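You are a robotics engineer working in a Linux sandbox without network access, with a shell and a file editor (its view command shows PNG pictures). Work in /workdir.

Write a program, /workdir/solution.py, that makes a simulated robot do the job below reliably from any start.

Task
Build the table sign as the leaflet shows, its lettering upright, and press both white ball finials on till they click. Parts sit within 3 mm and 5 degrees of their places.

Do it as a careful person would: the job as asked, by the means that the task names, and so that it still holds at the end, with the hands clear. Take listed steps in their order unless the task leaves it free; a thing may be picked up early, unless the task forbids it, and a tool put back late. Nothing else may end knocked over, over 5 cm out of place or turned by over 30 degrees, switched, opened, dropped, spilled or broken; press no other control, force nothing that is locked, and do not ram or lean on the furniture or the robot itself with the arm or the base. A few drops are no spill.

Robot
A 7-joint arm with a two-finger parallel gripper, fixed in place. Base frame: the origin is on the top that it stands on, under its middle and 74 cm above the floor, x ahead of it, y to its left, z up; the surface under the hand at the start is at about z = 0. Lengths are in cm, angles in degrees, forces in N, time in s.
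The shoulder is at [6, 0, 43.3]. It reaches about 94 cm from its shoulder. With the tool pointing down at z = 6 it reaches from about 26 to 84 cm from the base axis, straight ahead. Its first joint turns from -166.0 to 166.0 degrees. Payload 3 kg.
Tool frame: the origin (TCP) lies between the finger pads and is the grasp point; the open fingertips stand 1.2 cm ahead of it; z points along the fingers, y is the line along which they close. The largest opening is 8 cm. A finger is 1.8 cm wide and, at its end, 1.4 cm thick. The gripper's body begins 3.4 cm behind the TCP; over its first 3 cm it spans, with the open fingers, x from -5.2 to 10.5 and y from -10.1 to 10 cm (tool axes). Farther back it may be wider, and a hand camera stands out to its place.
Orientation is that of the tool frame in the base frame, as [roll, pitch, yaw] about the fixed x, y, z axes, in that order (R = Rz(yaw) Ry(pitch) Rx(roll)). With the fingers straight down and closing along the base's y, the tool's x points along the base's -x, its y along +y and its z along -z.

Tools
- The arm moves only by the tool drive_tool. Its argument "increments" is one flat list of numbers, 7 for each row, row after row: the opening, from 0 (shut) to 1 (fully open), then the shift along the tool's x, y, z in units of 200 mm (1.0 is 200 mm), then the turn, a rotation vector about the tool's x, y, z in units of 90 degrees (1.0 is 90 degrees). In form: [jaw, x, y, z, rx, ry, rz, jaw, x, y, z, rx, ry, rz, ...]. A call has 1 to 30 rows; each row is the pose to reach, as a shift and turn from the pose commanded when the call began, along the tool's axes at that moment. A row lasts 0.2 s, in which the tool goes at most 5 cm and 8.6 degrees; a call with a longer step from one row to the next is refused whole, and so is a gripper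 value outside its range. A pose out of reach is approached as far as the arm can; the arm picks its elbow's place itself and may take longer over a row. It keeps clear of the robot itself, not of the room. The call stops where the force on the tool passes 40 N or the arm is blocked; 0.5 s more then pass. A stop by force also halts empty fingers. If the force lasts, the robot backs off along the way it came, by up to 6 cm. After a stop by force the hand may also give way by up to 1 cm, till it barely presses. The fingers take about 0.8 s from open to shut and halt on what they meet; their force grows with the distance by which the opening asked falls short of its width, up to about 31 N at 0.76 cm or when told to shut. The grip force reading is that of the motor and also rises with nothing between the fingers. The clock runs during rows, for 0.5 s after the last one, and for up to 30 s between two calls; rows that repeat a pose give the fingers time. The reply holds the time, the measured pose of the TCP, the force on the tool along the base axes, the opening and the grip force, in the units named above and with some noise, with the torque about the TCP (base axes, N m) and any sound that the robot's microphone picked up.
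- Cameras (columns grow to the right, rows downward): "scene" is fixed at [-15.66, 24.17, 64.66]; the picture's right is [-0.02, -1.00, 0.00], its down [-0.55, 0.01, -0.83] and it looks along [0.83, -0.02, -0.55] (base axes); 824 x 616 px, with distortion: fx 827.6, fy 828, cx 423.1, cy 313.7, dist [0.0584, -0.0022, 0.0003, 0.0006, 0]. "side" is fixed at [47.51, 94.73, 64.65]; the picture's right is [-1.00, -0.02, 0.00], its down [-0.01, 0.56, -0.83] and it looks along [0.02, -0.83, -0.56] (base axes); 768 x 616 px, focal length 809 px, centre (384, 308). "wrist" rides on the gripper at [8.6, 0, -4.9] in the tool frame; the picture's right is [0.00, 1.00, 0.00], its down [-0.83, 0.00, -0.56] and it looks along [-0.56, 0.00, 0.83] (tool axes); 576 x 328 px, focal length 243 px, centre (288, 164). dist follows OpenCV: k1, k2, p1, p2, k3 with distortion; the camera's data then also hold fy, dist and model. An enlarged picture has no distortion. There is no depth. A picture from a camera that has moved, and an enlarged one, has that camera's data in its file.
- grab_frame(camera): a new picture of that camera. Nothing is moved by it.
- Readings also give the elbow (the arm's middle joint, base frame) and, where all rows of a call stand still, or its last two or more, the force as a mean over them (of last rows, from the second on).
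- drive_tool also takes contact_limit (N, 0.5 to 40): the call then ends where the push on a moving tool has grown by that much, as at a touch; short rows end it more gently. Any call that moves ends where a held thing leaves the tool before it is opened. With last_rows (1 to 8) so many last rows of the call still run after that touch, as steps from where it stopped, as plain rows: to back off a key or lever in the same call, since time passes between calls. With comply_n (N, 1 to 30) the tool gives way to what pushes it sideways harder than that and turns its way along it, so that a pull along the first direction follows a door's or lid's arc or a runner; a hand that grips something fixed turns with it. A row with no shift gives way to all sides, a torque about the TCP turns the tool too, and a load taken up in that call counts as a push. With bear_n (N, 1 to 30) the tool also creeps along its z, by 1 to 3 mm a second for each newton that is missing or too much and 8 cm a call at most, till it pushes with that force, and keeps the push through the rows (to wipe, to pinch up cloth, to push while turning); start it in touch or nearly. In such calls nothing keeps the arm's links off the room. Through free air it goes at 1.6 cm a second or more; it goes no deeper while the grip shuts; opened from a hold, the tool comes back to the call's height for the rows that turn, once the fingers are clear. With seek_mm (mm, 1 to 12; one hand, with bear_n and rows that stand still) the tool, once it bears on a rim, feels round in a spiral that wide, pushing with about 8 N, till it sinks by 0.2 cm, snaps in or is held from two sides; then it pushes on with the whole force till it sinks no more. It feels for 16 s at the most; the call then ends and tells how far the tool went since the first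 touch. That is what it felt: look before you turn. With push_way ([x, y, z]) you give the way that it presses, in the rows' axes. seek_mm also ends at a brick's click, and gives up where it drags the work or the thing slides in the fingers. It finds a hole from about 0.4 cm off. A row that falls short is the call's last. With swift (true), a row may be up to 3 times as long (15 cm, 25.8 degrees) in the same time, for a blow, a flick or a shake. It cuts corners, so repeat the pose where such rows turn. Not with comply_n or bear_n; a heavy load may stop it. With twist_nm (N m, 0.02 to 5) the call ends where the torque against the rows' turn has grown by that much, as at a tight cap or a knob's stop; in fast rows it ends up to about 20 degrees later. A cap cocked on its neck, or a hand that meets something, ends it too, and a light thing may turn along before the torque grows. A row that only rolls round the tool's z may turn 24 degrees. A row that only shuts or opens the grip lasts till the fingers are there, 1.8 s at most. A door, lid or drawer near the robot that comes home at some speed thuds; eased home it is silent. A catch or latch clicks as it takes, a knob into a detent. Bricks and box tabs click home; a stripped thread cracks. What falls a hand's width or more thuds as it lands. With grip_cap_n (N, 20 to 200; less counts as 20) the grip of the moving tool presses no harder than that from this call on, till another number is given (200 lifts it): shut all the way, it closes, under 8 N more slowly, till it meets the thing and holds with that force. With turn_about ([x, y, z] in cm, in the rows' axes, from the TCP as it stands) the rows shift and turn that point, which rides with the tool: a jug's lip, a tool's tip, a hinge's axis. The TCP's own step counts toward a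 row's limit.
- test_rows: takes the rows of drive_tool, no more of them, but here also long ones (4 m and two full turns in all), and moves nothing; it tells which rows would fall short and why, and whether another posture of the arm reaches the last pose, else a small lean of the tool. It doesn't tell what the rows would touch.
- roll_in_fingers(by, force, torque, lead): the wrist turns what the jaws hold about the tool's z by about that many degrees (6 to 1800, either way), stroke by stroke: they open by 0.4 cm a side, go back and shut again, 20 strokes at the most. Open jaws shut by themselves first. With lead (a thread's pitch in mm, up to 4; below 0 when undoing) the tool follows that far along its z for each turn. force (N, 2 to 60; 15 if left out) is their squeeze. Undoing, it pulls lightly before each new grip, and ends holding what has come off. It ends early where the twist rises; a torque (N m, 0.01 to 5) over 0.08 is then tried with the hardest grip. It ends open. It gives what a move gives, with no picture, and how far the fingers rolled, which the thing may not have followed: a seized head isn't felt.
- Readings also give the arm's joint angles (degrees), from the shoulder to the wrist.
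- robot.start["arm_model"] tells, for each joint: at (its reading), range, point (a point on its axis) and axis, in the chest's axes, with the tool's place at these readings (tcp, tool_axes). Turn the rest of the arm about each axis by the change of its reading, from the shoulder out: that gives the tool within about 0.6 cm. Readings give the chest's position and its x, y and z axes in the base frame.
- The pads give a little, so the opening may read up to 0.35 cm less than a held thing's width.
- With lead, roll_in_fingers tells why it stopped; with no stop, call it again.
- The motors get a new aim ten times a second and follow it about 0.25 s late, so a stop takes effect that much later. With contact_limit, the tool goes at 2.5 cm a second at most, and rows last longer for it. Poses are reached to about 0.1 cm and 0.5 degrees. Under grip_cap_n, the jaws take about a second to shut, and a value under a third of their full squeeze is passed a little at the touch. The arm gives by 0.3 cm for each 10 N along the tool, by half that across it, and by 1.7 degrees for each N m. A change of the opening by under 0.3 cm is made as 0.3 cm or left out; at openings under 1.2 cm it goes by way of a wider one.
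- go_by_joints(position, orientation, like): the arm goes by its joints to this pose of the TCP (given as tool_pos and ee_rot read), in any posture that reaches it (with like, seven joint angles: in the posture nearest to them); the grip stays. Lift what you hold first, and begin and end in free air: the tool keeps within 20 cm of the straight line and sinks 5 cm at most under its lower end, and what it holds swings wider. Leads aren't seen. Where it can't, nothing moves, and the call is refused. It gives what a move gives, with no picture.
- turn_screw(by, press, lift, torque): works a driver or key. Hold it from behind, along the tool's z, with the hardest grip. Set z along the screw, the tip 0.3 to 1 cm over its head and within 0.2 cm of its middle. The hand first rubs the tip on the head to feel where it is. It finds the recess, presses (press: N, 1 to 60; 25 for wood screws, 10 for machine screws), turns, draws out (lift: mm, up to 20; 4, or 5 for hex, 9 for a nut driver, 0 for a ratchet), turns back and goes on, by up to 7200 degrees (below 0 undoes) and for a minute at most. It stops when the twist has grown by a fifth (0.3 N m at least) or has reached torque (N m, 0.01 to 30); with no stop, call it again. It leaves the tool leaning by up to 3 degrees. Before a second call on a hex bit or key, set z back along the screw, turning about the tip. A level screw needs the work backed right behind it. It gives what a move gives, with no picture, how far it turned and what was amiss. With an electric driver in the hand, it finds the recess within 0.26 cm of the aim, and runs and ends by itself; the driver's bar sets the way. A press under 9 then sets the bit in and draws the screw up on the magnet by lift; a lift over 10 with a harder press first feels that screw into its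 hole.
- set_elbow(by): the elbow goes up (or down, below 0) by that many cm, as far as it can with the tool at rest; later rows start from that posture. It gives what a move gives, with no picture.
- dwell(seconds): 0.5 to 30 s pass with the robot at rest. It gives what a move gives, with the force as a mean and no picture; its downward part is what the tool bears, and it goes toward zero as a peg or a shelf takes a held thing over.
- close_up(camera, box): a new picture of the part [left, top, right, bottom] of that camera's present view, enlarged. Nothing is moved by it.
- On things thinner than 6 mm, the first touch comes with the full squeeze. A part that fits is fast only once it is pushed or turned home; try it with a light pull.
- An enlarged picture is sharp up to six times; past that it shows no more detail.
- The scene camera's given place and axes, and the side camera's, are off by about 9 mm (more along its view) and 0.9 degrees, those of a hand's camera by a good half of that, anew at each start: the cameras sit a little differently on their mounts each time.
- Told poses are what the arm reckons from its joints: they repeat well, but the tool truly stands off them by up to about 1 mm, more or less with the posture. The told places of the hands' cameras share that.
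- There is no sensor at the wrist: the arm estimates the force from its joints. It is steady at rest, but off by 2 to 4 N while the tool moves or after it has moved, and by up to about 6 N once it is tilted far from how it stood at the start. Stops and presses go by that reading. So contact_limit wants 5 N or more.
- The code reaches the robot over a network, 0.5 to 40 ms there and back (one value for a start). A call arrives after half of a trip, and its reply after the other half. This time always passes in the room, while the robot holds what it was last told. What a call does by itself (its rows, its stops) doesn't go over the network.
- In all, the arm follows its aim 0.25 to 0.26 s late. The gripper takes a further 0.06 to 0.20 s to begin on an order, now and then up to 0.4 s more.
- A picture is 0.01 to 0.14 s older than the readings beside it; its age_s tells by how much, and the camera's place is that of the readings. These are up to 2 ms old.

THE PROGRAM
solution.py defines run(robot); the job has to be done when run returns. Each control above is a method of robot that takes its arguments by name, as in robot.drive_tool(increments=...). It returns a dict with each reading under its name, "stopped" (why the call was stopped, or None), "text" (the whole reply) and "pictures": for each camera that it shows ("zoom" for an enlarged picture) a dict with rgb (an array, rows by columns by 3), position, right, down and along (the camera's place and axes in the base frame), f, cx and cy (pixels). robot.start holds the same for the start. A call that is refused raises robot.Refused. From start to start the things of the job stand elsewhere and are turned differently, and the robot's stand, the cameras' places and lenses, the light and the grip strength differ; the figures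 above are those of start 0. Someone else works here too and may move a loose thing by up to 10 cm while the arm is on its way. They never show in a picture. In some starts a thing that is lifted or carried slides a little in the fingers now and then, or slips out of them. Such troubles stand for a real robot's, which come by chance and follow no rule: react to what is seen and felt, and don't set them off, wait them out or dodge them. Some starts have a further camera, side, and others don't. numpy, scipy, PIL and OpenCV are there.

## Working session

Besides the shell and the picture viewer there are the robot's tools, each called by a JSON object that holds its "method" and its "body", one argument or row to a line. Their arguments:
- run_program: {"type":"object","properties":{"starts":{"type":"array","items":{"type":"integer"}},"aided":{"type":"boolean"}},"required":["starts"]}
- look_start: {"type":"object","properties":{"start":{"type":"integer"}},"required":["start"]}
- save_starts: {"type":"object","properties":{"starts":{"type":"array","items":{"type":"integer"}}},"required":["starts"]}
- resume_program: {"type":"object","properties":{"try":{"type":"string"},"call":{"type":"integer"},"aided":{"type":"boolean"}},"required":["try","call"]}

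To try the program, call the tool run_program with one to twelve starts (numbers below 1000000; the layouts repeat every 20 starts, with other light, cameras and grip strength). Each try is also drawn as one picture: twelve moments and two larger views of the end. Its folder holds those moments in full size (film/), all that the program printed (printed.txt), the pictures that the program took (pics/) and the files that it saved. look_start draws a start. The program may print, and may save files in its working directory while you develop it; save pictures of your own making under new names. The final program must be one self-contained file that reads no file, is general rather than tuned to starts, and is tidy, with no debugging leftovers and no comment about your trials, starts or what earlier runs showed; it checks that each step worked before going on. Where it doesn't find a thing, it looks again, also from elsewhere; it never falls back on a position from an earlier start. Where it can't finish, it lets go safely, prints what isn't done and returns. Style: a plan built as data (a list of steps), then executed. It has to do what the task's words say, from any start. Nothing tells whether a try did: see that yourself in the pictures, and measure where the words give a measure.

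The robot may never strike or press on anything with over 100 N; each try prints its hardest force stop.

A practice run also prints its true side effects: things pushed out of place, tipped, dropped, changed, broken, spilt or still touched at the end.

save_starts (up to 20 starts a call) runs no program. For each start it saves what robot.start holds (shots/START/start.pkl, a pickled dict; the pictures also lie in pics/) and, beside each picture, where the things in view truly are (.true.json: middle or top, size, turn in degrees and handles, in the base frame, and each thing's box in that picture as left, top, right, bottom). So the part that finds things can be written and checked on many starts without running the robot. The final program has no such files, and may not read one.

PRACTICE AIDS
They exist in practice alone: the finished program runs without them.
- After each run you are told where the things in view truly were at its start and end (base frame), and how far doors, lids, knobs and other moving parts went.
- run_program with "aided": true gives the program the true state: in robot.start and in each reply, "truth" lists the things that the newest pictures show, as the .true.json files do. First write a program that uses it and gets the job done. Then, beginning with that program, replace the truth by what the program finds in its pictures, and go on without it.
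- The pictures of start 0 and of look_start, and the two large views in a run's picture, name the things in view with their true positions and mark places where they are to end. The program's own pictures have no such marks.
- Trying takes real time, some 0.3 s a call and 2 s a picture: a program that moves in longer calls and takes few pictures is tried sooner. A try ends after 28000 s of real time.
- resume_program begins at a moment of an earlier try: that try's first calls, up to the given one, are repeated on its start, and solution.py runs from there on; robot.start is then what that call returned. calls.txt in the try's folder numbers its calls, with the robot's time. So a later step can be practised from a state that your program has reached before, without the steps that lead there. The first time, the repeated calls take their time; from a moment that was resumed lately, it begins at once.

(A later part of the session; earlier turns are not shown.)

View /workdir/tmp/scene_0.png

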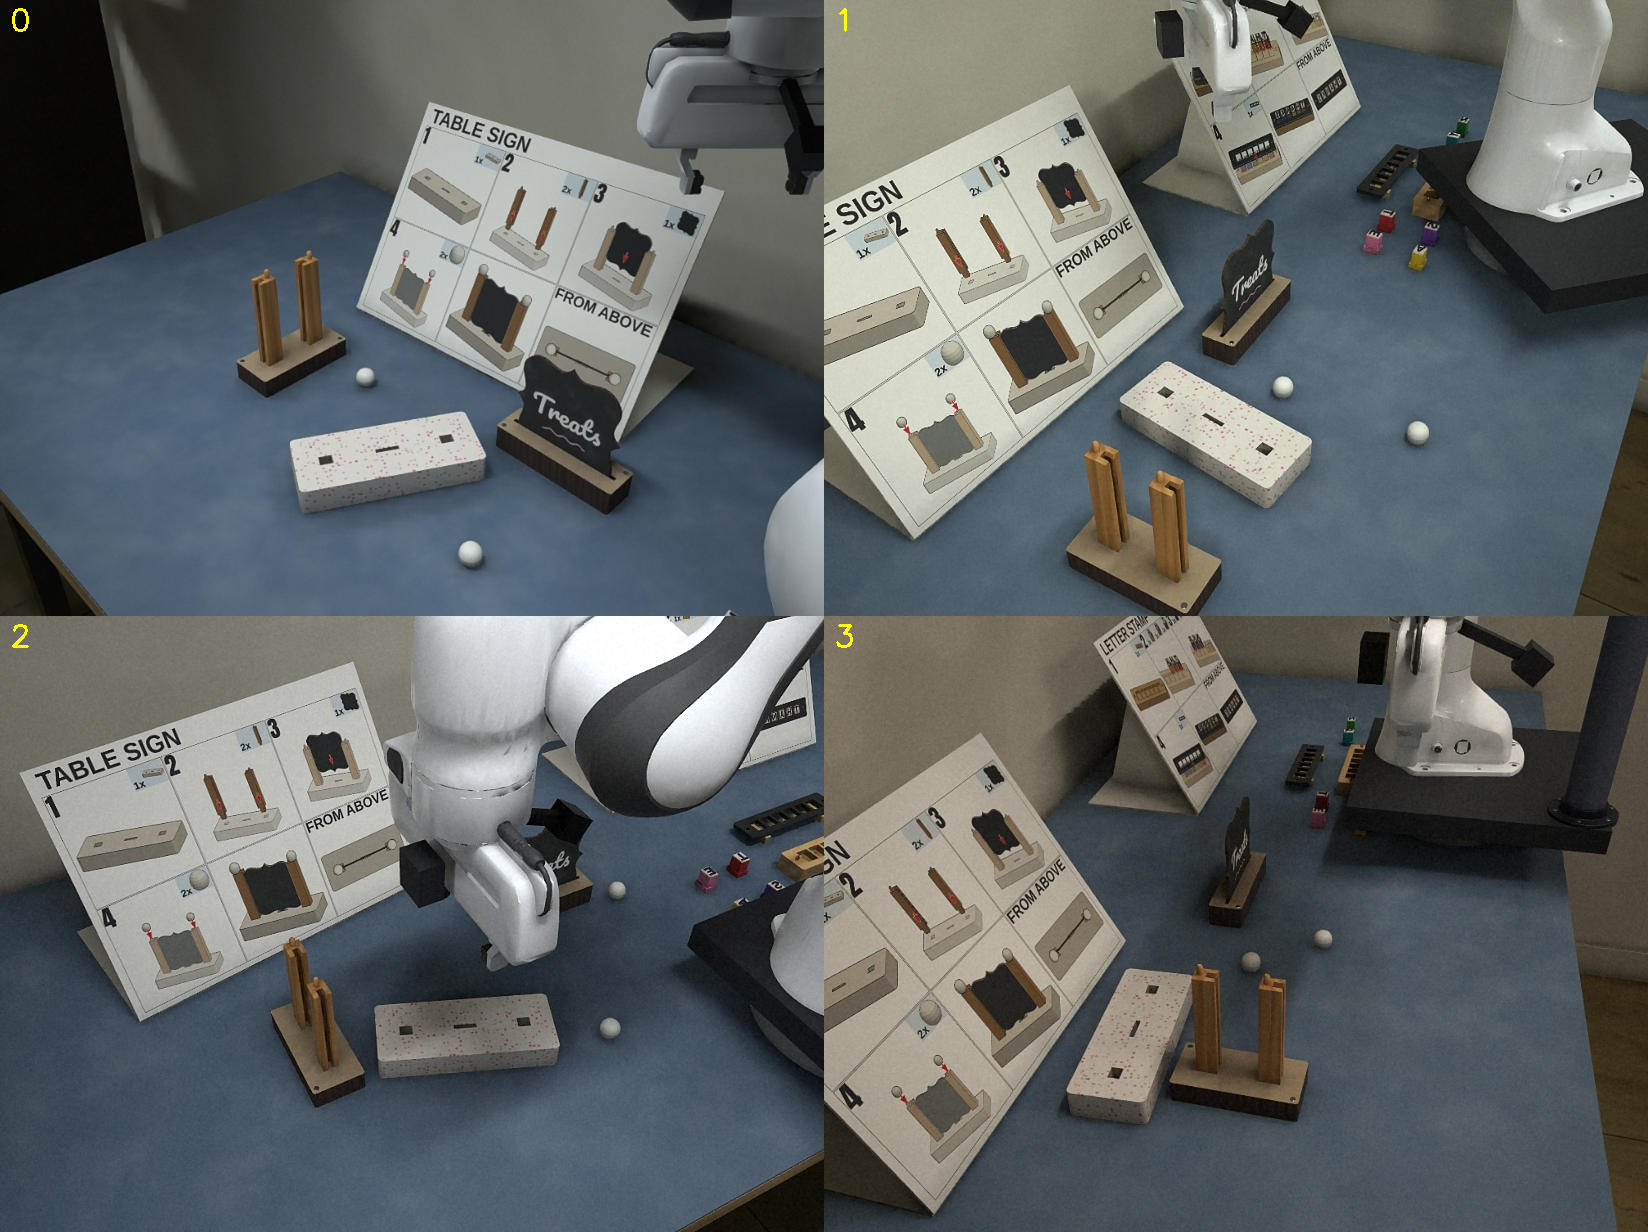

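View /workdir/tmp/scene_4.png

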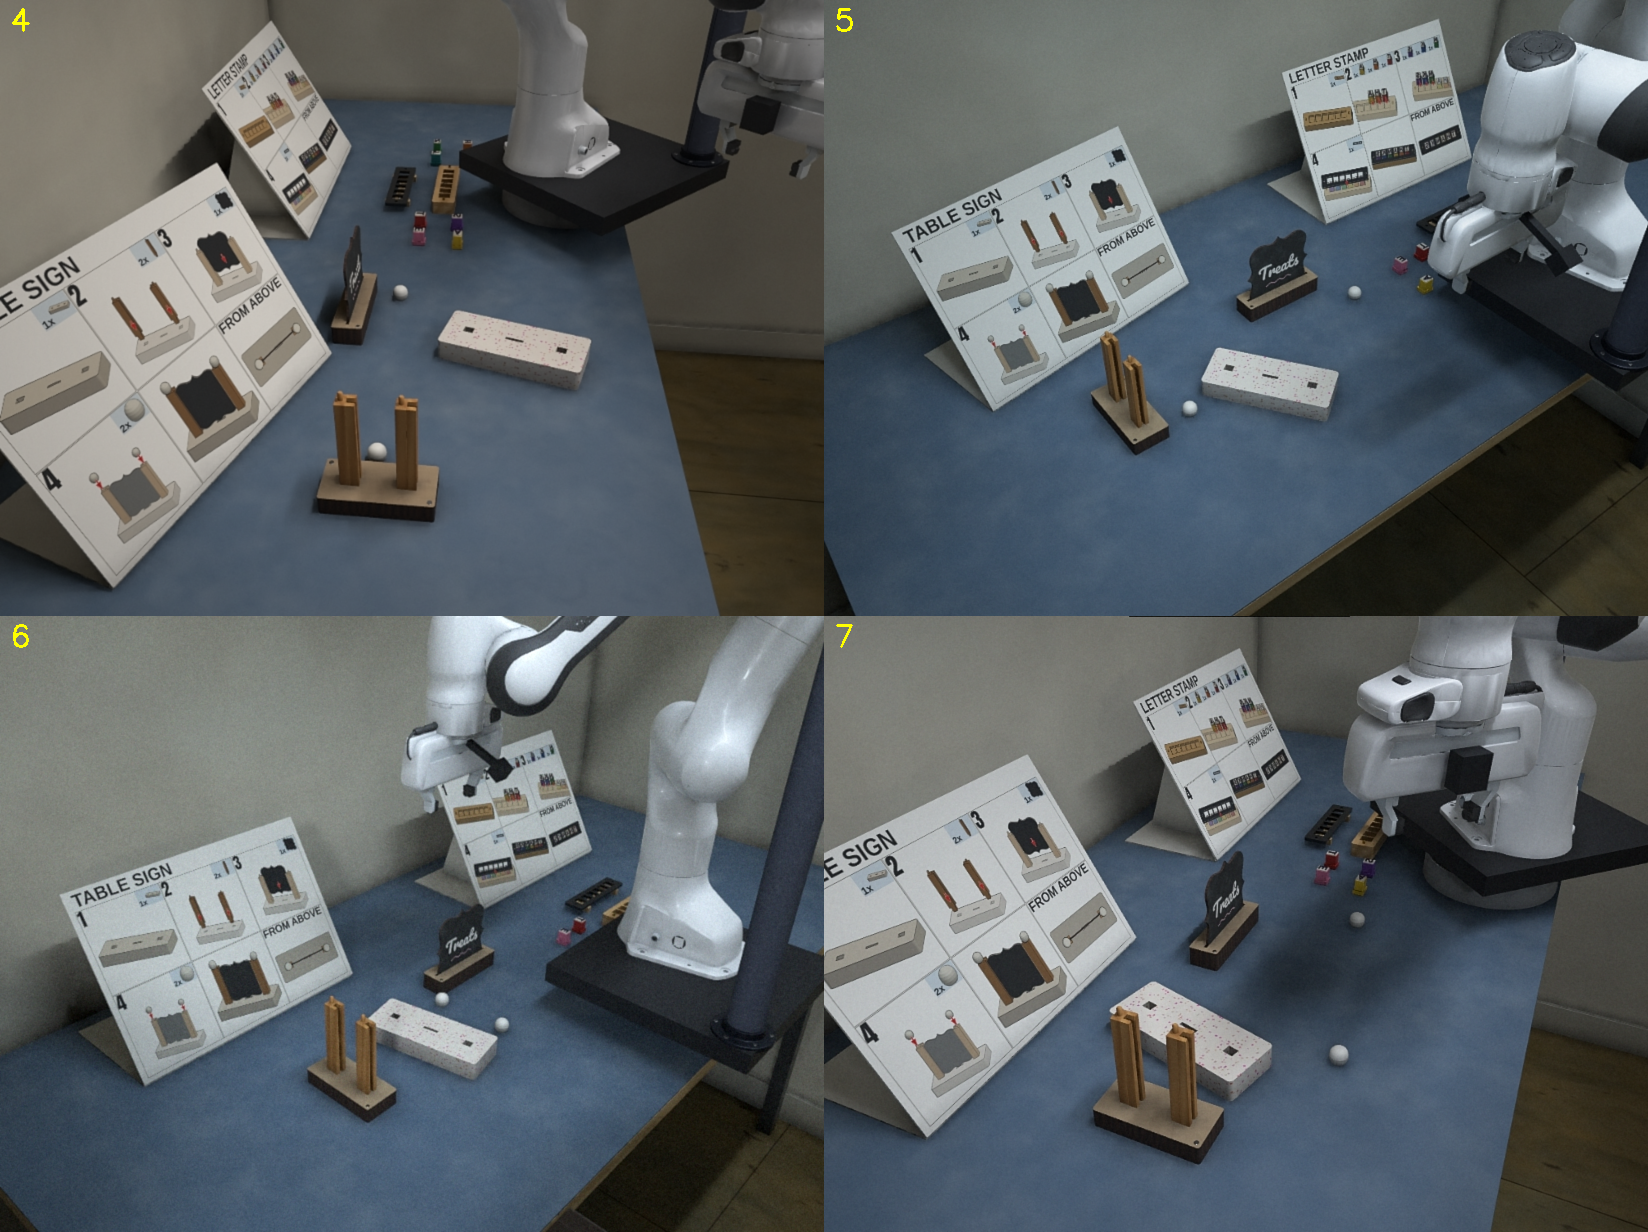

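View /workdir/tmp/scene_8.png

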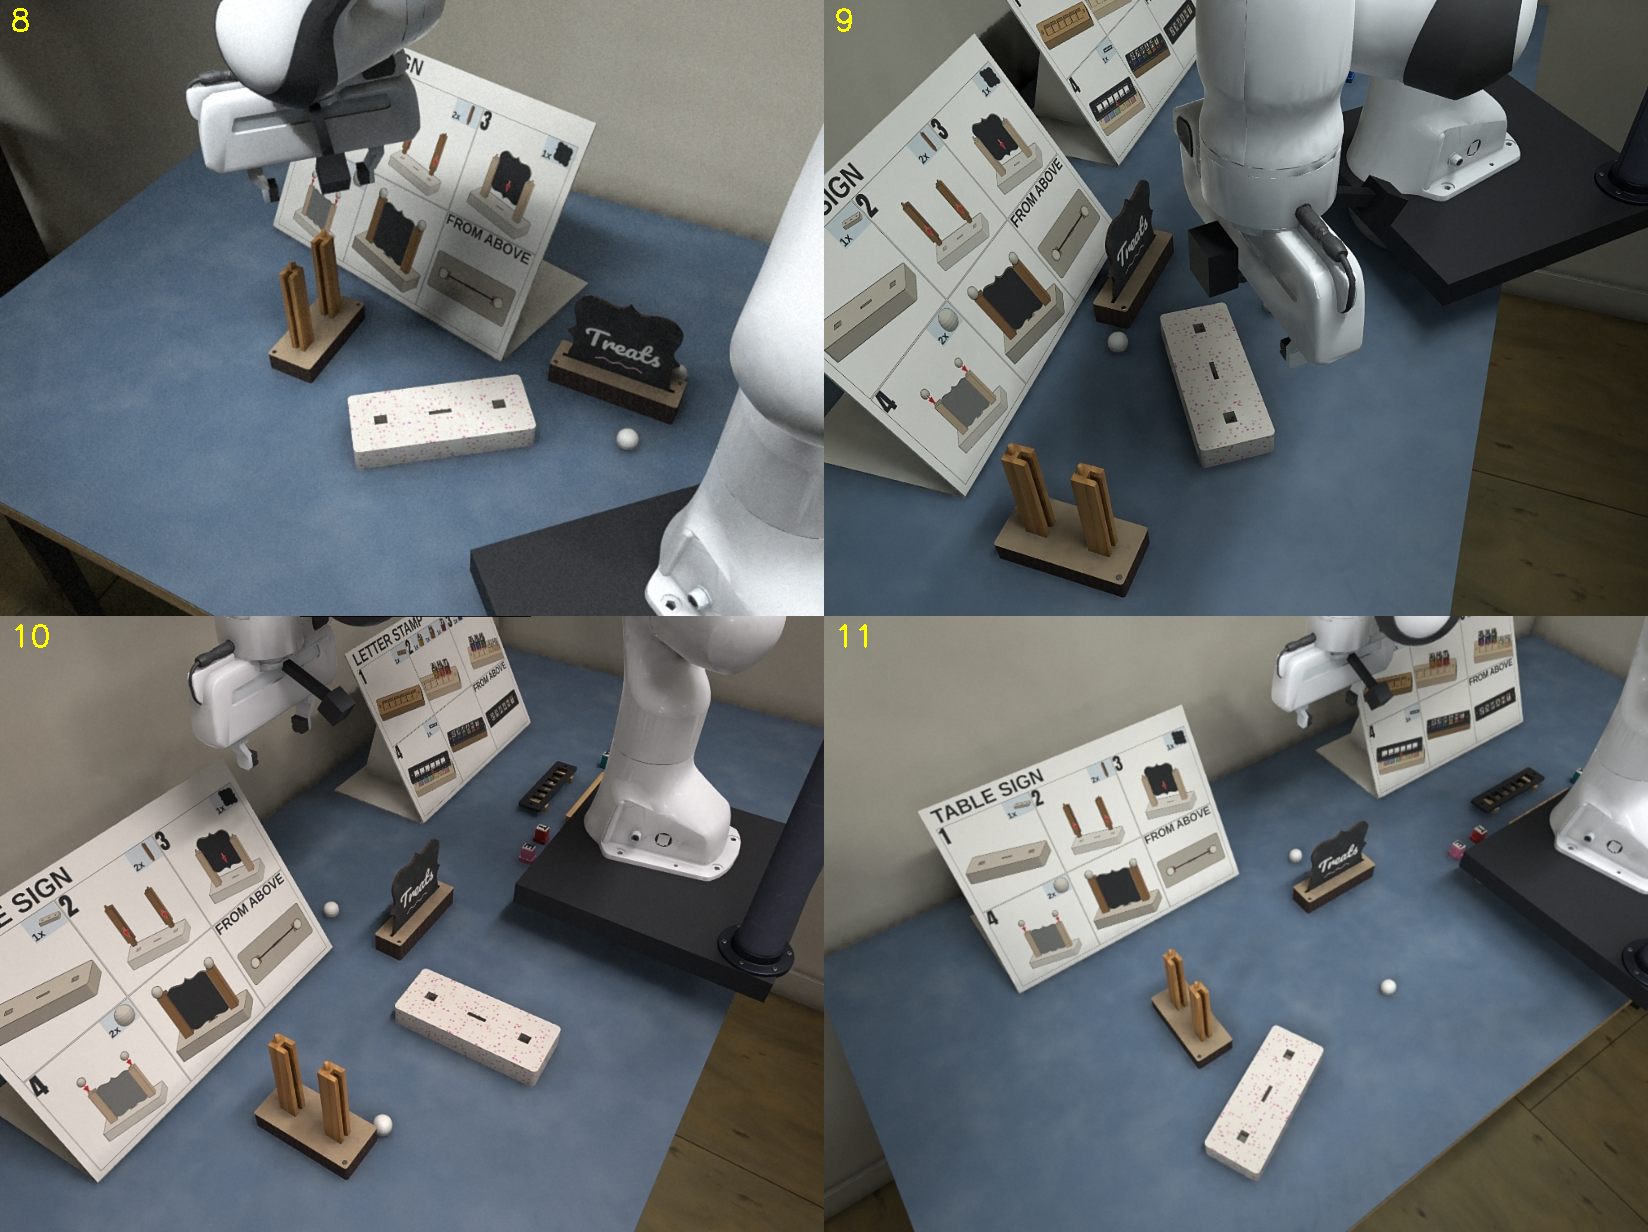

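View /workdir/tmp/scene_12.png

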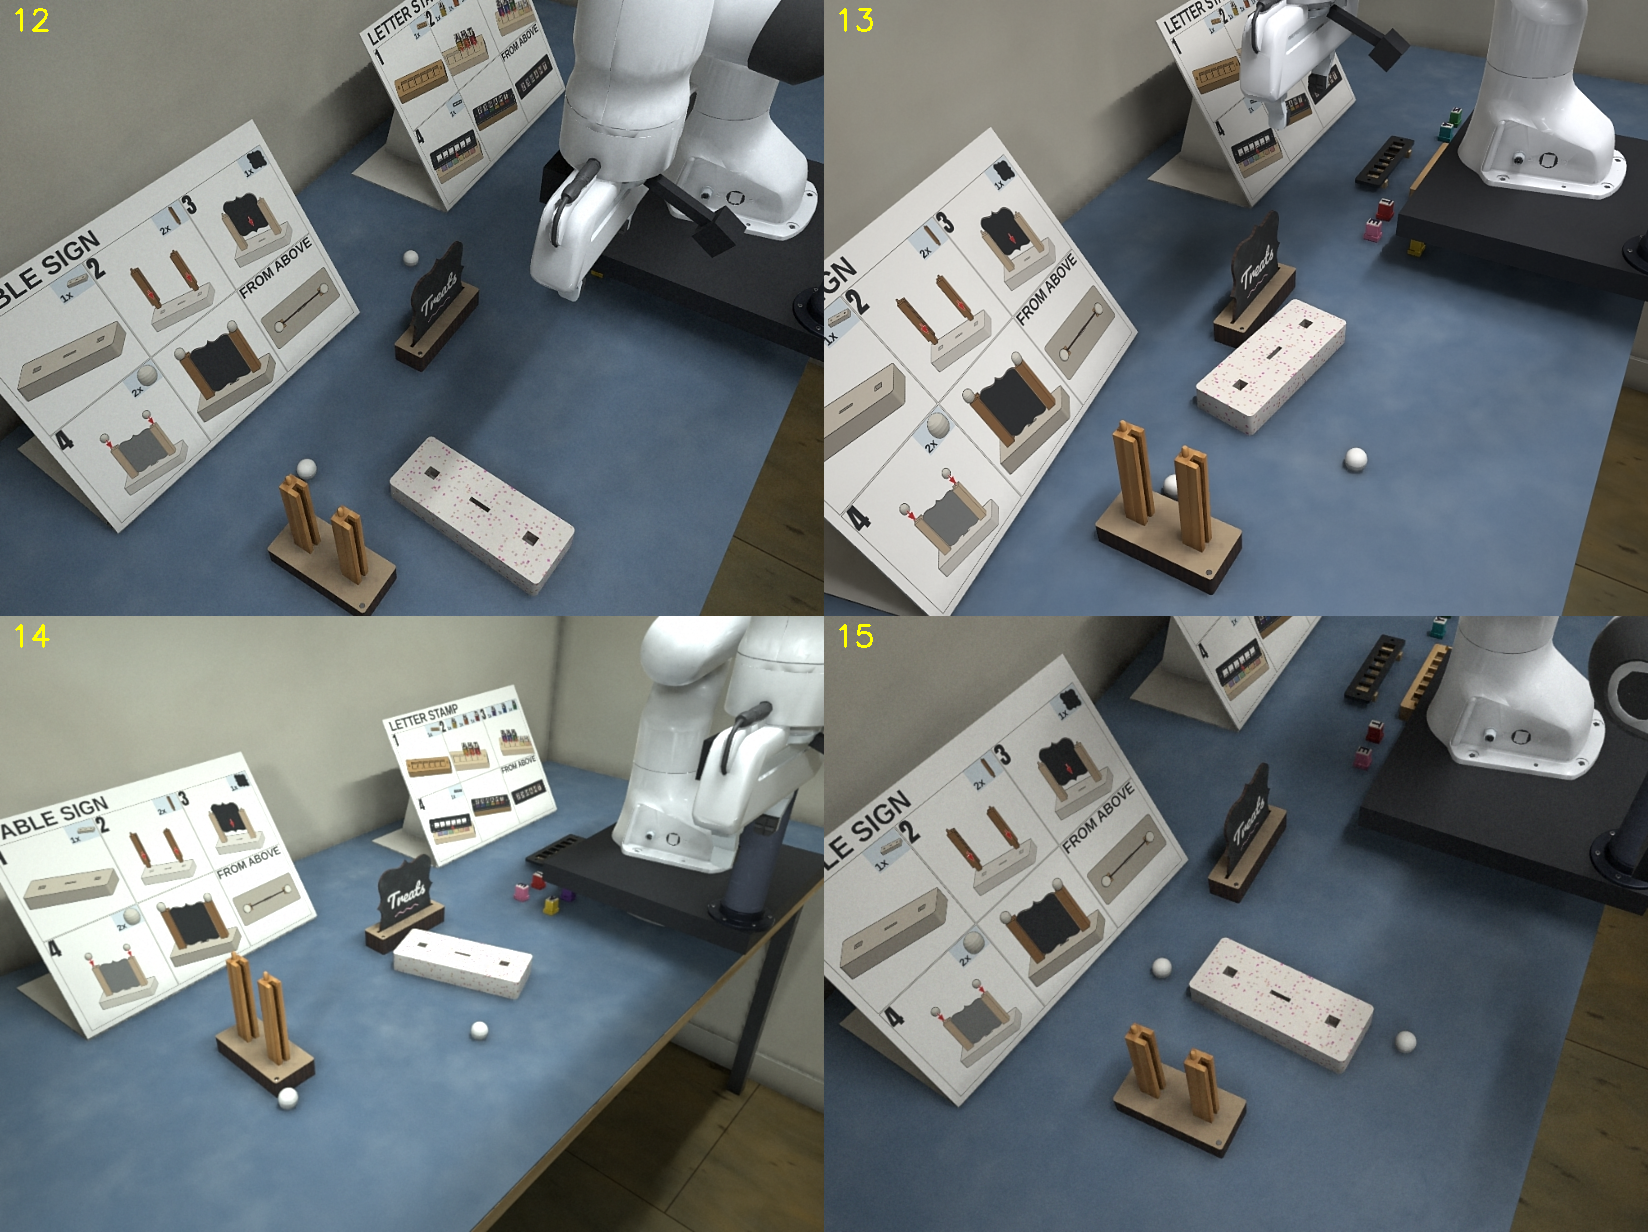

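View /workdir/tmp/scene_16.png

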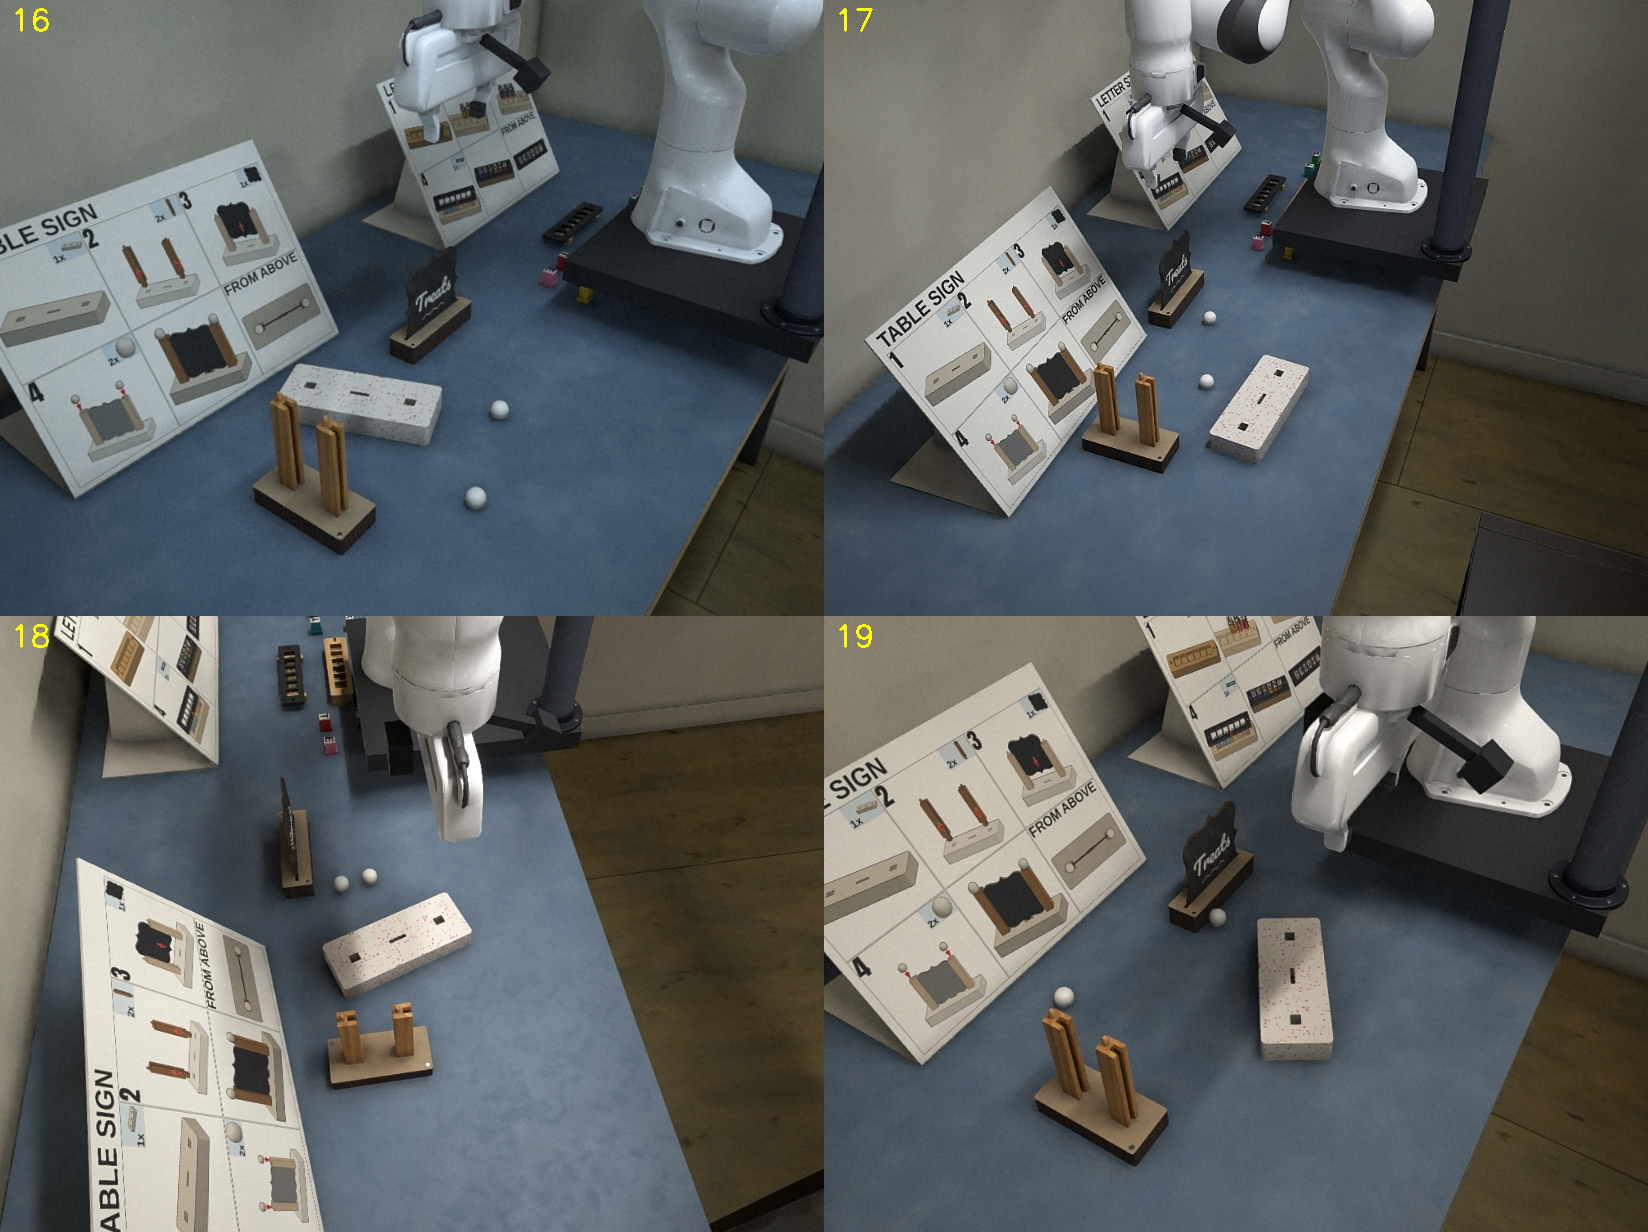

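```bash
cd /workdir; cat > solution.py <<'EOF'
import numpy as np, cv2
def run(robot):
    def z(cam, box, name):
        r = robot.close_up(camera=cam, box=box)
        p = r['pictures']['zoom']
        print(name, {k:(v if k!='rgb' else v.shape) for k,v in p.items()}, r['text'][:300])
    z('scene',[20,660-616,400,410],'leaf')
    z('scene',[180,100,310,250],'leaf2')
    z('scene',[280,80,400,210],'leaf3')
    z('scene',[210,220,330,340],'leaf5')
    z('scene',[300,190,410,300],'leaf6')
    z('scene',[110,240,250,390],'leaf4')
    z('scene',[260,310,370,430],'posts')
    z('scene',[370,360,570,470],'foot')
    print([k for k in dir(robot) if not k.startswith('_')])
EOF
```

```text
(no output)
```

{"method": "run_program", "body": {
  "starts": [2],
  "aided": true
}}

```text
start 2: the program ran to its end; ended at 0 s after 8 calls; force stops 0; side effects: none; picture: runs/002_start2/film.png
truly, at the start (base frame, cm): terrazzo sign foot middle [42.1, -17.1, 1.6], turned -22.0 degrees; grooved post middle [57.5, -20.3, 8.0], turned -90.0 degrees; grooved post middle [57.5, -26.7, 8.0], turned -90.0 degrees; treats chalkboard middle [22.0, -32.5, 7.2], turned -180.0 degrees; white ball finial middle [10.9, -29.5, 1.1], turned 143.0 degrees; white ball finial middle [26.5, -10.5, 1.1], turned 149.0 degrees
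truly, at the end (base frame, cm): terrazzo sign foot middle [42.1, -17.1, 1.6], turned -22.0 degrees; grooved post middle [57.5, -20.3, 8.0], turned -90.0 degrees; grooved post middle [57.5, -26.7, 8.0], turned -90.0 degrees; treats chalkboard middle [22.0, -32.5, 7.2], turned -180.0 degrees; white ball finial middle [10.9, -29.5, 1.1], turned 143.0 degrees; white ball finial middle [26.5, -10.5, 1.1], turned 149.0 degrees
leaf {'position': array([73.41, 32.01, 74.94]), 'right': array([-0.8804,  0.4743,  0.    ]), 'down': array([ 0.332 ,  0.6163, -0.7141]), 'along': array([-0.3387, -0.6287, -0.7   ]), 'f': 1393.5, 'cx': 708.7, 'cy': 451.2, 'age_s': 0.024, 'rgb': (613, 824, 3)} 1.68 times; it has an f, cx and cy of its own
leaf2 {'position': array([73.41, 32.01, 74.94]), 'right': array([-0.8804,  0.4743,  0.    ]), 'down': array([ 0.332 ,  0.6163, -0.7141]), 'along': array([-0.3387, -0.6287, -0.7   ]), 'f': 3399.3, 'cx': 1140.2, 'cy': 873.5, 'age_s': 0.04, 'rgb': (613, 824, 3)} 4.11 times; it has an f, cx and cy of its own
leaf3 {'position': array([73.41, 32.01, 74.94]), 'right': array([-0.8804,  0.4743,  0.    ]), 'down': array([ 0.332 ,  0.6163, -0.7141]), 'along': array([-0.3387, -0.6287, -0.7   ]), 'f': 3929.7, 'cx': 805.5, 'cy': 1104.3, 'age_s': 0.047, 'rgb': (613, 824, 3)} 4.75 times; it has an f, cx and cy of its own
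leaf5 {'position': array([73.41, 32.01, 74.94]), 'right': array([-0.8804,  0.4743,  0.    ]), 'down': array([ 0.332 ,  0.6163, -0.7141]), 'along': array([-0.3387, -0.6287, -0.7   ]), 'f': 4234.7, 'cx': 1193.1, 'cy': 478.7, 'age_s': 0.043, 'rgb': (613, 824, 3)} 5.12 times; it has an f, cx and cy of its own
leaf6 {'position': array([73.41, 32.01, 74.94]), 'right': array([-0.8804,  0.4743,  0.    ]), 'down': array([ 0.332 ,  0.6163, -0.7141]), 'along': array([-0.3387, -0.6287, -0.7   ]), 'f': 4621.7, 'cx': 791.9, 'cy': 689.7, 'age_s': 0.05, 'rgb': (613, 824, 3)} 5.58 times; it has an f, cx and cy of its own
leaf4 {'position': array([73.41, 32.01, 74.94]), 'right': array([-0.8804,  0.4743,  0.    ]), 'down': array([ 0.332 ,  0.6163, -0.7141]), 'along': array([-0.3387, -0.6287, -0.7   ]), 'f': 3393.7, 'cx': 1402.9, 'cy': 301.3, 'age_s': 0.023, 'rgb': (613, 824, 3)} 4.10 times; it has an f, cx and cy of its own
posts {'position': array([73.41, 32.01, 74.94]), 'right': array([-0.8804,  0.4743,  0.    ]), 'down': array([ 0.332 ,  0.6163, -0.7141]), 'along': array([-0.3387, -0.6287, -0.7   ]), 'f': 4237.5, 'cx': 964.5, 'cy': 18.7, 'age_s': 0.02, 'rgb': (613, 824, 3)} 5.12 times; it has an f, cx and cy of its own
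foot {'position': array([73.41, 32.01, 74.94]), 'right': array([-0.8804,  0.4743,  0.    ]), 'down': array([ 0.332 ,  0.6163, -0.7141]), 'along': array([-0.3387, -0.6287, -0.7   ]), 'f': 3416.1, 'cx': 219.2, 'cy': -110.4, 'age_s': 0.036, 'rgb': (613, 824, 3)} 4.13 times; it has an f, cx and cy of its own
['Refused', 'start']
```

```bash
cd /workdir; ls -R runs/002_start2 | head -60; cat runs/002_start2/calls.txt; cat > mont.py <<'EOF'
import sys, cv2, numpy as np
def mont(files, out, cols=2, w=None):
    ims=[cv2.imread(f) if isinstance(f,str) else f for f in files]
    if w: ims=[cv2.resize(i,(w,int(i.shape[0]*w/i.shape[1])),interpolation=cv2.INTER_AREA) for i in ims]
    H=max(i.shape[0] for i in ims); W=max(i.shape[1] for i in ims)
    rows=(len(ims)+cols-1)//cols
    M=np.zeros((rows*H,cols*W,3),np.uint8)
    for k,i in enumerate(ims):
        r,c=divmod(k,cols); M[r*H:r*H+i.shape[0],c*W:c*W+i.shape[1]]=i
        if isinstance(files[k],str):
            cv2.putText(M,files[k].split('/')[-1][:-4],(c*W+4,r*H+14),0,0.45,(0,255,255),1)
    cv2.imwrite(out,M)
if __name__=='__main__':
    mont(sys.argv[4:],sys.argv[1],int(sys.argv[2]),int(sys.argv[3]) or None)
EOF
python3 mont.py tmp/m.png 3 560 $(ls runs/002_start2/pics/*zoom*.png | sed -n 2,7p)
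```

```text
runs/002_start2:
calls.txt
film
film.png
pics
printed.txt
solution.py

runs/002_start2/film:
00_0s.png
01_0s.png
02_0s.png
03_0s.png
04_0s.png
05_0s.png
06_0s.png
07_0s.png
08_0s.png
09_0s.png
10_0s.png
11_0s.png

runs/002_start2/pics:
000_scene.json
000_scene.png
000_side.json
000_side.png
000_wrist.json
000_wrist.png
001_zoom.json
001_zoom.png
002_zoom.json
002_zoom.png
003_zoom.json
003_zoom.png
004_zoom.json
004_zoom.png
005_zoom.json
005_zoom.png
006_zoom.json
006_zoom.png
007_zoom.json
007_zoom.png
008_zoom.json
008_zoom.png
1 0.1 s close_up
2 0.1 s close_up
3 0.2 s close_up
4 0.2 s close_up
5 0.3 s close_up
6 0.3 s close_up
7 0.3 s close_up
8 0.4 s close_up
```

View /workdir/tmp/m.png

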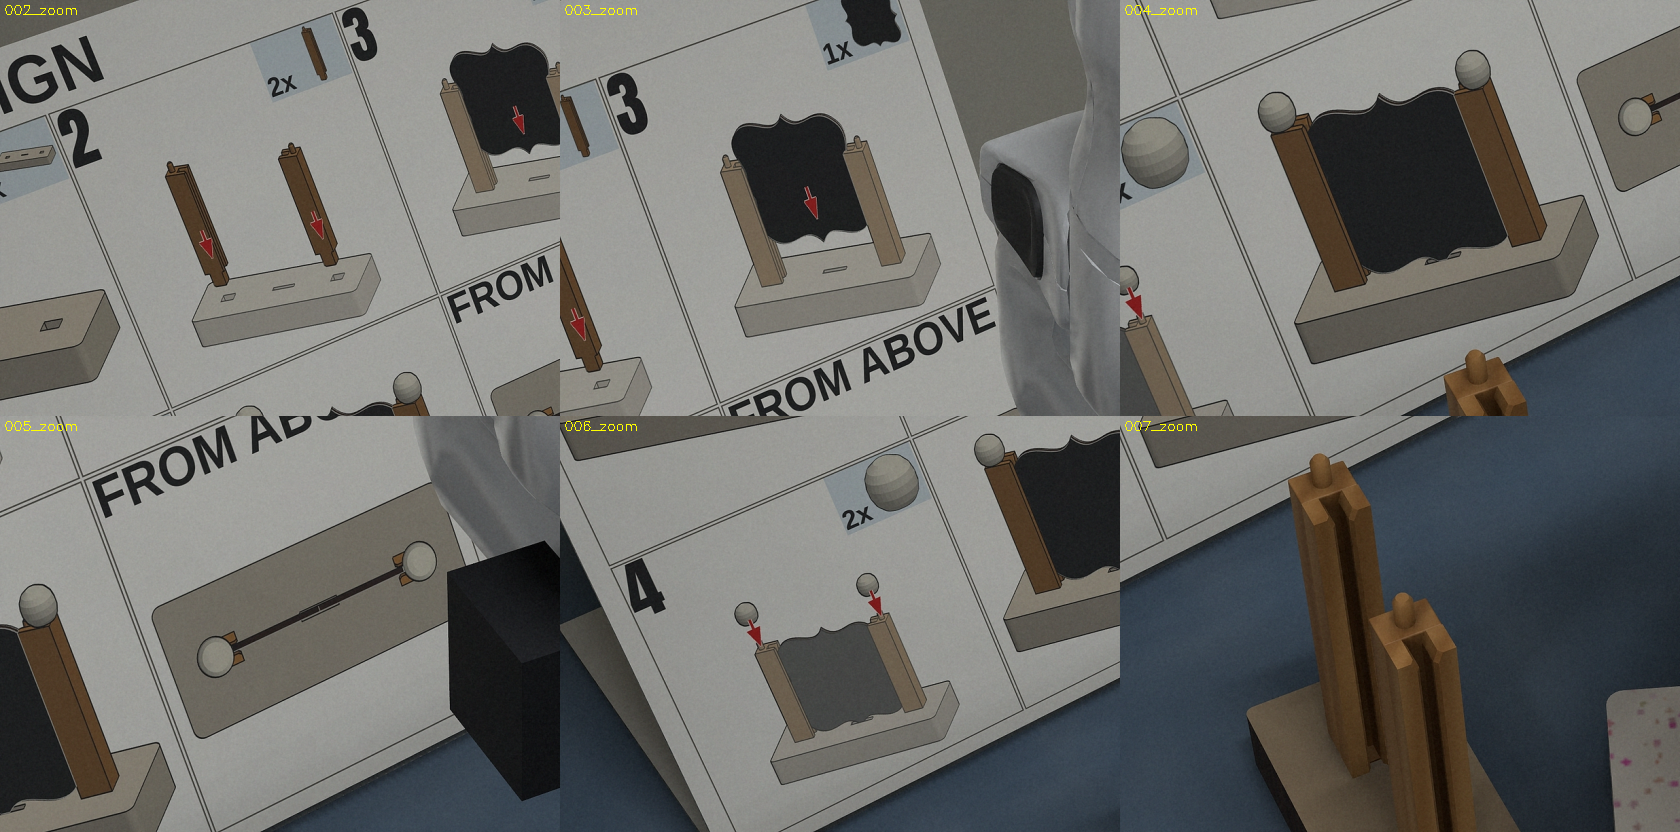

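```bash
cd /workdir; cat > xlib.py <<'EOF'
import numpy as np, cv2, pickle, time
from scipy.spatial.transform import Rotation as Rot
def rpy(e): return Rot.from_euler('xyz', e, degrees=True).as_matrix()
def Rz(a): return Rot.from_euler('z', a, degrees=True).as_matrix()
def Ry(a): return Rot.from_euler('y', a, degrees=True).as_matrix()
def Rx(a): return Rot.from_euler('x', a, degrees=True).as_matrix()
def down(yaw, tilt=0):
    # yaw: heading of the tool's x (camera side)
    return Rz(yaw) @ np.diag([1., -1, -1]) @ Ry(tilt)
def proj(p, X):
    d = np.asarray(X, float) - p['position']
    z = d @ p['along']
    return np.stack([p['cx'] + p['f'] * (d @ p['right']) / z, p['cy'] + p.get('fy', p['f']) * (d @ p['down']) / z], -1)
class Arm:
    def __init__(s, robot):
        s.r = robot; s.jaw = 1.0; s.log = []; s.take(robot.start); s.cam = robot.start['pictures']['wrist']
    def take(s, rep):
        s.last = rep
        if 'tool_pos' in rep:
            s.p = np.array(rep['tool_pos'], float); s.R = rpy(rep['ee_rot']); s.q = rep['joint angles']
        if rep.get('truth'): s.truth = rep['truth']
        return rep
    def rows(s, p, R, jaw, step=4.0, turn=7.0, hold=0):
        d = s.R.T @ (np.asarray(p, float) - s.p); w = Rot.from_matrix(s.R.T @ R).as_rotvec(degrees=True)
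        n = int(max(1, np.ceil(np.linalg.norm(d) / step), np.ceil(np.linalg.norm(w) / turn)))
        return [[jaw, *(d * min(k, n) / n / 20), *(w * min(k, n) / n / 90)] for k in range(1, n + 1 + hold)]
    def move(s, p=None, R=None, jaw=None, step=4.0, turn=7.0, hold=0, say=True, **kw):
        p = s.p if p is None else p; R = s.R if R is None else R
        if jaw is not None: s.jaw = jaw
        while True:
            rows = s.rows(p, R, s.jaw, step, turn, hold)
            t0 = time.time()
            rep = s.take(s.r.drive_tool(increments=[float(v) for r in rows[:30] for v in r], **kw))
            if len(rows) <= 30 or rep['stopped']: break
        if say: print('mv t=%.1f' % rep['t'], 'err', np.round(s.p - p, 2), np.round(Rot.from_matrix(s.R @ R.T).as_rotvec(degrees=True), 2), 'p', s.p, 'F', rep['contact_force'], 'T', rep['torque'], 'w', rep['gripper_width'], rep['gripper_force'], rep['stopped'], list(rep.get('pictures', {})), [l for l in rep['text'].split('\n') if not l.startswith(('t:', 'tool_pos', 'ee_rot', 'contact_force', 'torque', 'gripper_', 'joint', 'elbow', 'chest'))])
        return rep
    def wrist(s):
        M = np.array([[0, 1, 0], [-.8268, 0, -.5624], [-.5624, 0, .8268]]) @ s.R.T
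        return dict(position=s.p + s.R @ [8.62, 0, -4.95], right=M[0], down=M[1], along=M[2], f=243.4, cx=288, cy=164)
    def zoom(s, X, k, name, cam='wrist'):
        c = s.wrist() if cam == 'wrist' else s.r.start['pictures'][cam]
        W, H = (576, 328) if cam == 'wrist' else c['rgb'].shape[1::-1]
        u, v = proj(c, X); w, h = W / k / 2, H / k / 2
        u = np.clip(u, w, W - w); v = np.clip(v, h, H - h)
        rep = s.r.close_up(camera=cam, box=[int(u - w), int(v - h), int(u + w), int(v + h)])
        pic = dict(rep['pictures']['zoom']); pic.update(name=name, p=s.p.copy(), R=s.R.copy(), cam=cam)
        s.log.append(pic)
        return pic
    def thing(s, name):
        return [t for t in s.truth if name in t['name']]
    def save(s):
        pickle.dump(s.log, open('log.pkl', 'wb'))
EOF
cat > x1.py <<'EOF'
def run(robot):
    a = Arm(robot)
    T0 = a.truth
    print(T0 if not isinstance(T0, list) else [t['name'] for t in T0])
    foot = np.array(a.thing('foot')[0]['centre']); fy = a.thing('foot')[0]['yaw']
    posts = [np.array(t['centre']) for t in a.thing('post')]
    board = np.array(a.thing('chalk')[0]['centre'])
    ball = np.array(a.thing('ball')[1]['centre'])
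    def look(X, yaw, tilt, dist):
        R = down(yaw, tilt)
        p = np.asarray(X) - R @ (np.array([8.62, 0, -4.95]) + dist * np.array([-.5624, 0, .8268]))
        rep = a.move(p, R)
        print('   q', a.q)
    a.move(a.p + [0, 0, 3])
    print(list(a.last.keys()))
    F = foot + [0, 0, 1.6]
    u = Rz(fy)[:, 0]
    for yaw, tilt in [(180, 0), (120, 10), (240, 20), (200, 30)]:
        look(F, yaw, tilt, 32)
        a.zoom(F, 2.2, 'foot')
        for k in (-6.7, 0, 6.7): a.zoom(F + k * u, 6, 'hole')
    P = posts[0] + [0, 0, 6.5]
    for yaw, tilt in [(180, 30), (180, 0), (130, -10), (90, 0)]:
        look(P, yaw, tilt, 22)
        a.zoom(P, 6, 'posttop')
        a.zoom(P - [0, 0, 11], 6, 'postlow')
    for yaw, tilt in [(90, 0), (50, 0)]:
        look(board + [0, 0, 3], yaw, tilt, 33)
        a.zoom(board, 2.5, 'board')
        a.zoom(board + [0, 0, 6], 6, 'boardtop')
    print(robot.test_rows(increments=[1, 2, 0, 0, 0, 0, 0])['text'])
    a.save()
EOF
cat xlib.py x1.py > solution.py
```

```text
(no output)
```

{"method": "run_program", "body": {
  "starts": [2],
  "aided": true
}}

```text
start 2: the program ran to its end; ended at 23 s after 40 calls; force stops 0; side effects: none; picture: runs/003_start2/film.png
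truly, at the start (base frame, cm): terrazzo sign foot middle [42.1, -17.1, 1.6], turned -22.0 degrees; grooved post middle [57.5, -20.3, 8.0], turned -90.0 degrees; grooved post middle [57.5, -26.7, 8.0], turned -90.0 degrees; treats chalkboard middle [22.0, -32.5, 7.2], turned -180.0 degrees; white ball finial middle [10.9, -29.5, 1.1], turned 143.0 degrees; white ball finial middle [26.5, -10.5, 1.1], turned 149.0 degrees
truly, at the end (base frame, cm): terrazzo sign foot middle [42.1, -17.1, 1.6], turned -22.0 degrees; grooved post middle [57.5, -20.3, 8.0], turned -90.0 degrees; grooved post middle [57.5, -26.7, 8.0], turned -90.0 degrees; treats chalkboard middle [22.0, -32.5, 7.2], turned -180.0 degrees; white ball finial middle [10.9, -29.5, 1.1], turned 143.0 degrees; white ball finial middle [26.5, -10.5, 1.1], turned 149.0 degrees; pink letter block middle [-1.0, -25.3, 1.5], turned -180.0 degrees; yellow letter block middle [-0.5, -18.5, 1.5], turned -90.0 degrees; leaflet middle [54.9, -50.3, 13.3], turned -170.0 degrees
['terrazzo sign foot', 'grooved post', 'grooved post', 'treats chalkboard', 'white ball finial', 'white ball finial']
mv t=0.8 err [-0.05 -0.02 -0.01] [0. 0. 0.] p [47.55 -9.59 31.6 ] F [-0.2, 0.0, -1.0] T [0.01, -0.01, -0.11] w 8.01 0.0 None [] []
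['stopped', 'text', 't', 'tool_pos', 'ee_rot', 'contact_force', 'torque', 'gripper_width', 'gripper_force', 'joint angles', 'elbow', "joints allow a turn about the tool's z of", 'chest position', 'chest axes', 'truth', 'pictures']
mv t=2.4 err [ 0.04  0.05 -0.04] [ 0.1 -0.2  0.1] p [ 32.76 -17.05  24.67] F [-0.2, 0.2, -0.6] T [0.04, 0.04, -0.01] w 8.01 0.0 None [] []
   q [-21.2, -18.2, -14.1, 170.8, -9.3, 27.0, -26.4]
mv t=4.8 err [ 0.02 -0.01 -0.03] [-0.1   0.17 -0.17] p [ 39.37 -12.35  25.98] F [-1.0, 0.0, -0.9] T [0.24, -0.2, -0.07] w 8.01 0.1 None [] []
   q [-19.7, -10.4, -2.5, 158.3, 8.5, 40.3, 31.1]
mv t=9.0 err [ 0.02 -0.07 -0.01] [-0.17  0.31  0.03] p [ 41.39 -18.43  26.61] F [1.5, 1.4, -1.0] T [-0.11, 0.24, -0.05] w 8.01 0.1 None [] []
   q [-17.2, -5.6, -5.3, 152.7, -32.7, 40.6, -56.0]
mv t=10.8 err [0.04 0.1  0.04] [ 0.27 -0.22  0.1 ] p [ 44.61 -16.1   26.55] F [1.9, -0.7, -0.3] T [0.17, 0.04, 0.02] w 8.01 0.0 None [] []
   q [-14.0, 6.9, -2.1, 135.1, -18.6, 64.1, -24.3]
mv t=12.5 err [-0.11 -0.14 -0.01] [-0.17  0.   -0.1 ] p [ 60.76 -20.44  27.83] F [1.1, -0.6, 0.2] T [0.31, -0.02, 0.13] w 8.01 0.1 None [] []
   q [-14.7, 33.4, -3.4, 91.5, -7.1, 83.9, -15.3]
mv t=14.1 err [0.02 0.02 0.02] [ 0.1 -0.   0. ] p [ 53.77 -20.28  27.76] F [-0.2, 1.4, -0.8] T [-0.01, 0.08, -0.01] w 8.01 0.1 None [] []
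   q [-20.0, 8.4, -3.0, 133.2, 0.8, 38.5, -23.6]
mv t=16.3 err [0.06 0.01 0.02] [-0.01 -0.14 -0.08] p [ 53.71 -15.7   26.91] F [0.0, 0.3, -1.4] T [-0.01, -0.06, 0.02] w 8.01 0.1 None [] []
   q [-11.1, 5.0, -6.8, 142.5, -11.4, 24.4, 42.3]
mv t=18.1 err [-0.04  0.04  0.  ] [-0.2  0.2  0.1] p [ 57.46 -16.51  27.74] F [-0.7, -0.1, -0.3] T [0.13, -0.11, 0.06] w 8.01 0.1 None [] []
   q [-9.9, 11.5, -7.9, 128.7, 2.1, 40.0, 70.7]
mv t=20.8 err [-0.01  0.05 -0.08] [ 0.1 -0.  -0.2] p [ 21.99 -22.51  32.45] F [0.1, -1.2, -0.5] T [0.3, 0.1, -0.07] w 8.01 0.1 None [] []
   q [-38.1, -45.0, -20.8, 173.4, -18.7, 51.4, 49.1]
mv t=22.6 err [ 0.01 -0.02 -0.  ] [-0.05 -0.22 -0.2 ] p [ 28.4  -24.91  32.53] F [-0.2, 2.0, -0.1] T [-0.09, 0.18, -0.01] w 8.01 0.0 None [] []
   q [-39.1, -29.3, -10.2, 164.6, -6.9, 44.4, 87.1]
every row is in reach
```

```bash
cd /workdir; ls runs/003_start2; ls runs/003_start2/pics | wc -l; python3 mont.py tmp/m.png 3 0 $(ls runs/003_start2/pics/*zoom*.png | sed -n '1,4p;13,14p;17,28p')
```

```text
calls.txt
film
film.png
log.pkl
pics
printed.txt
solution.py
62
```

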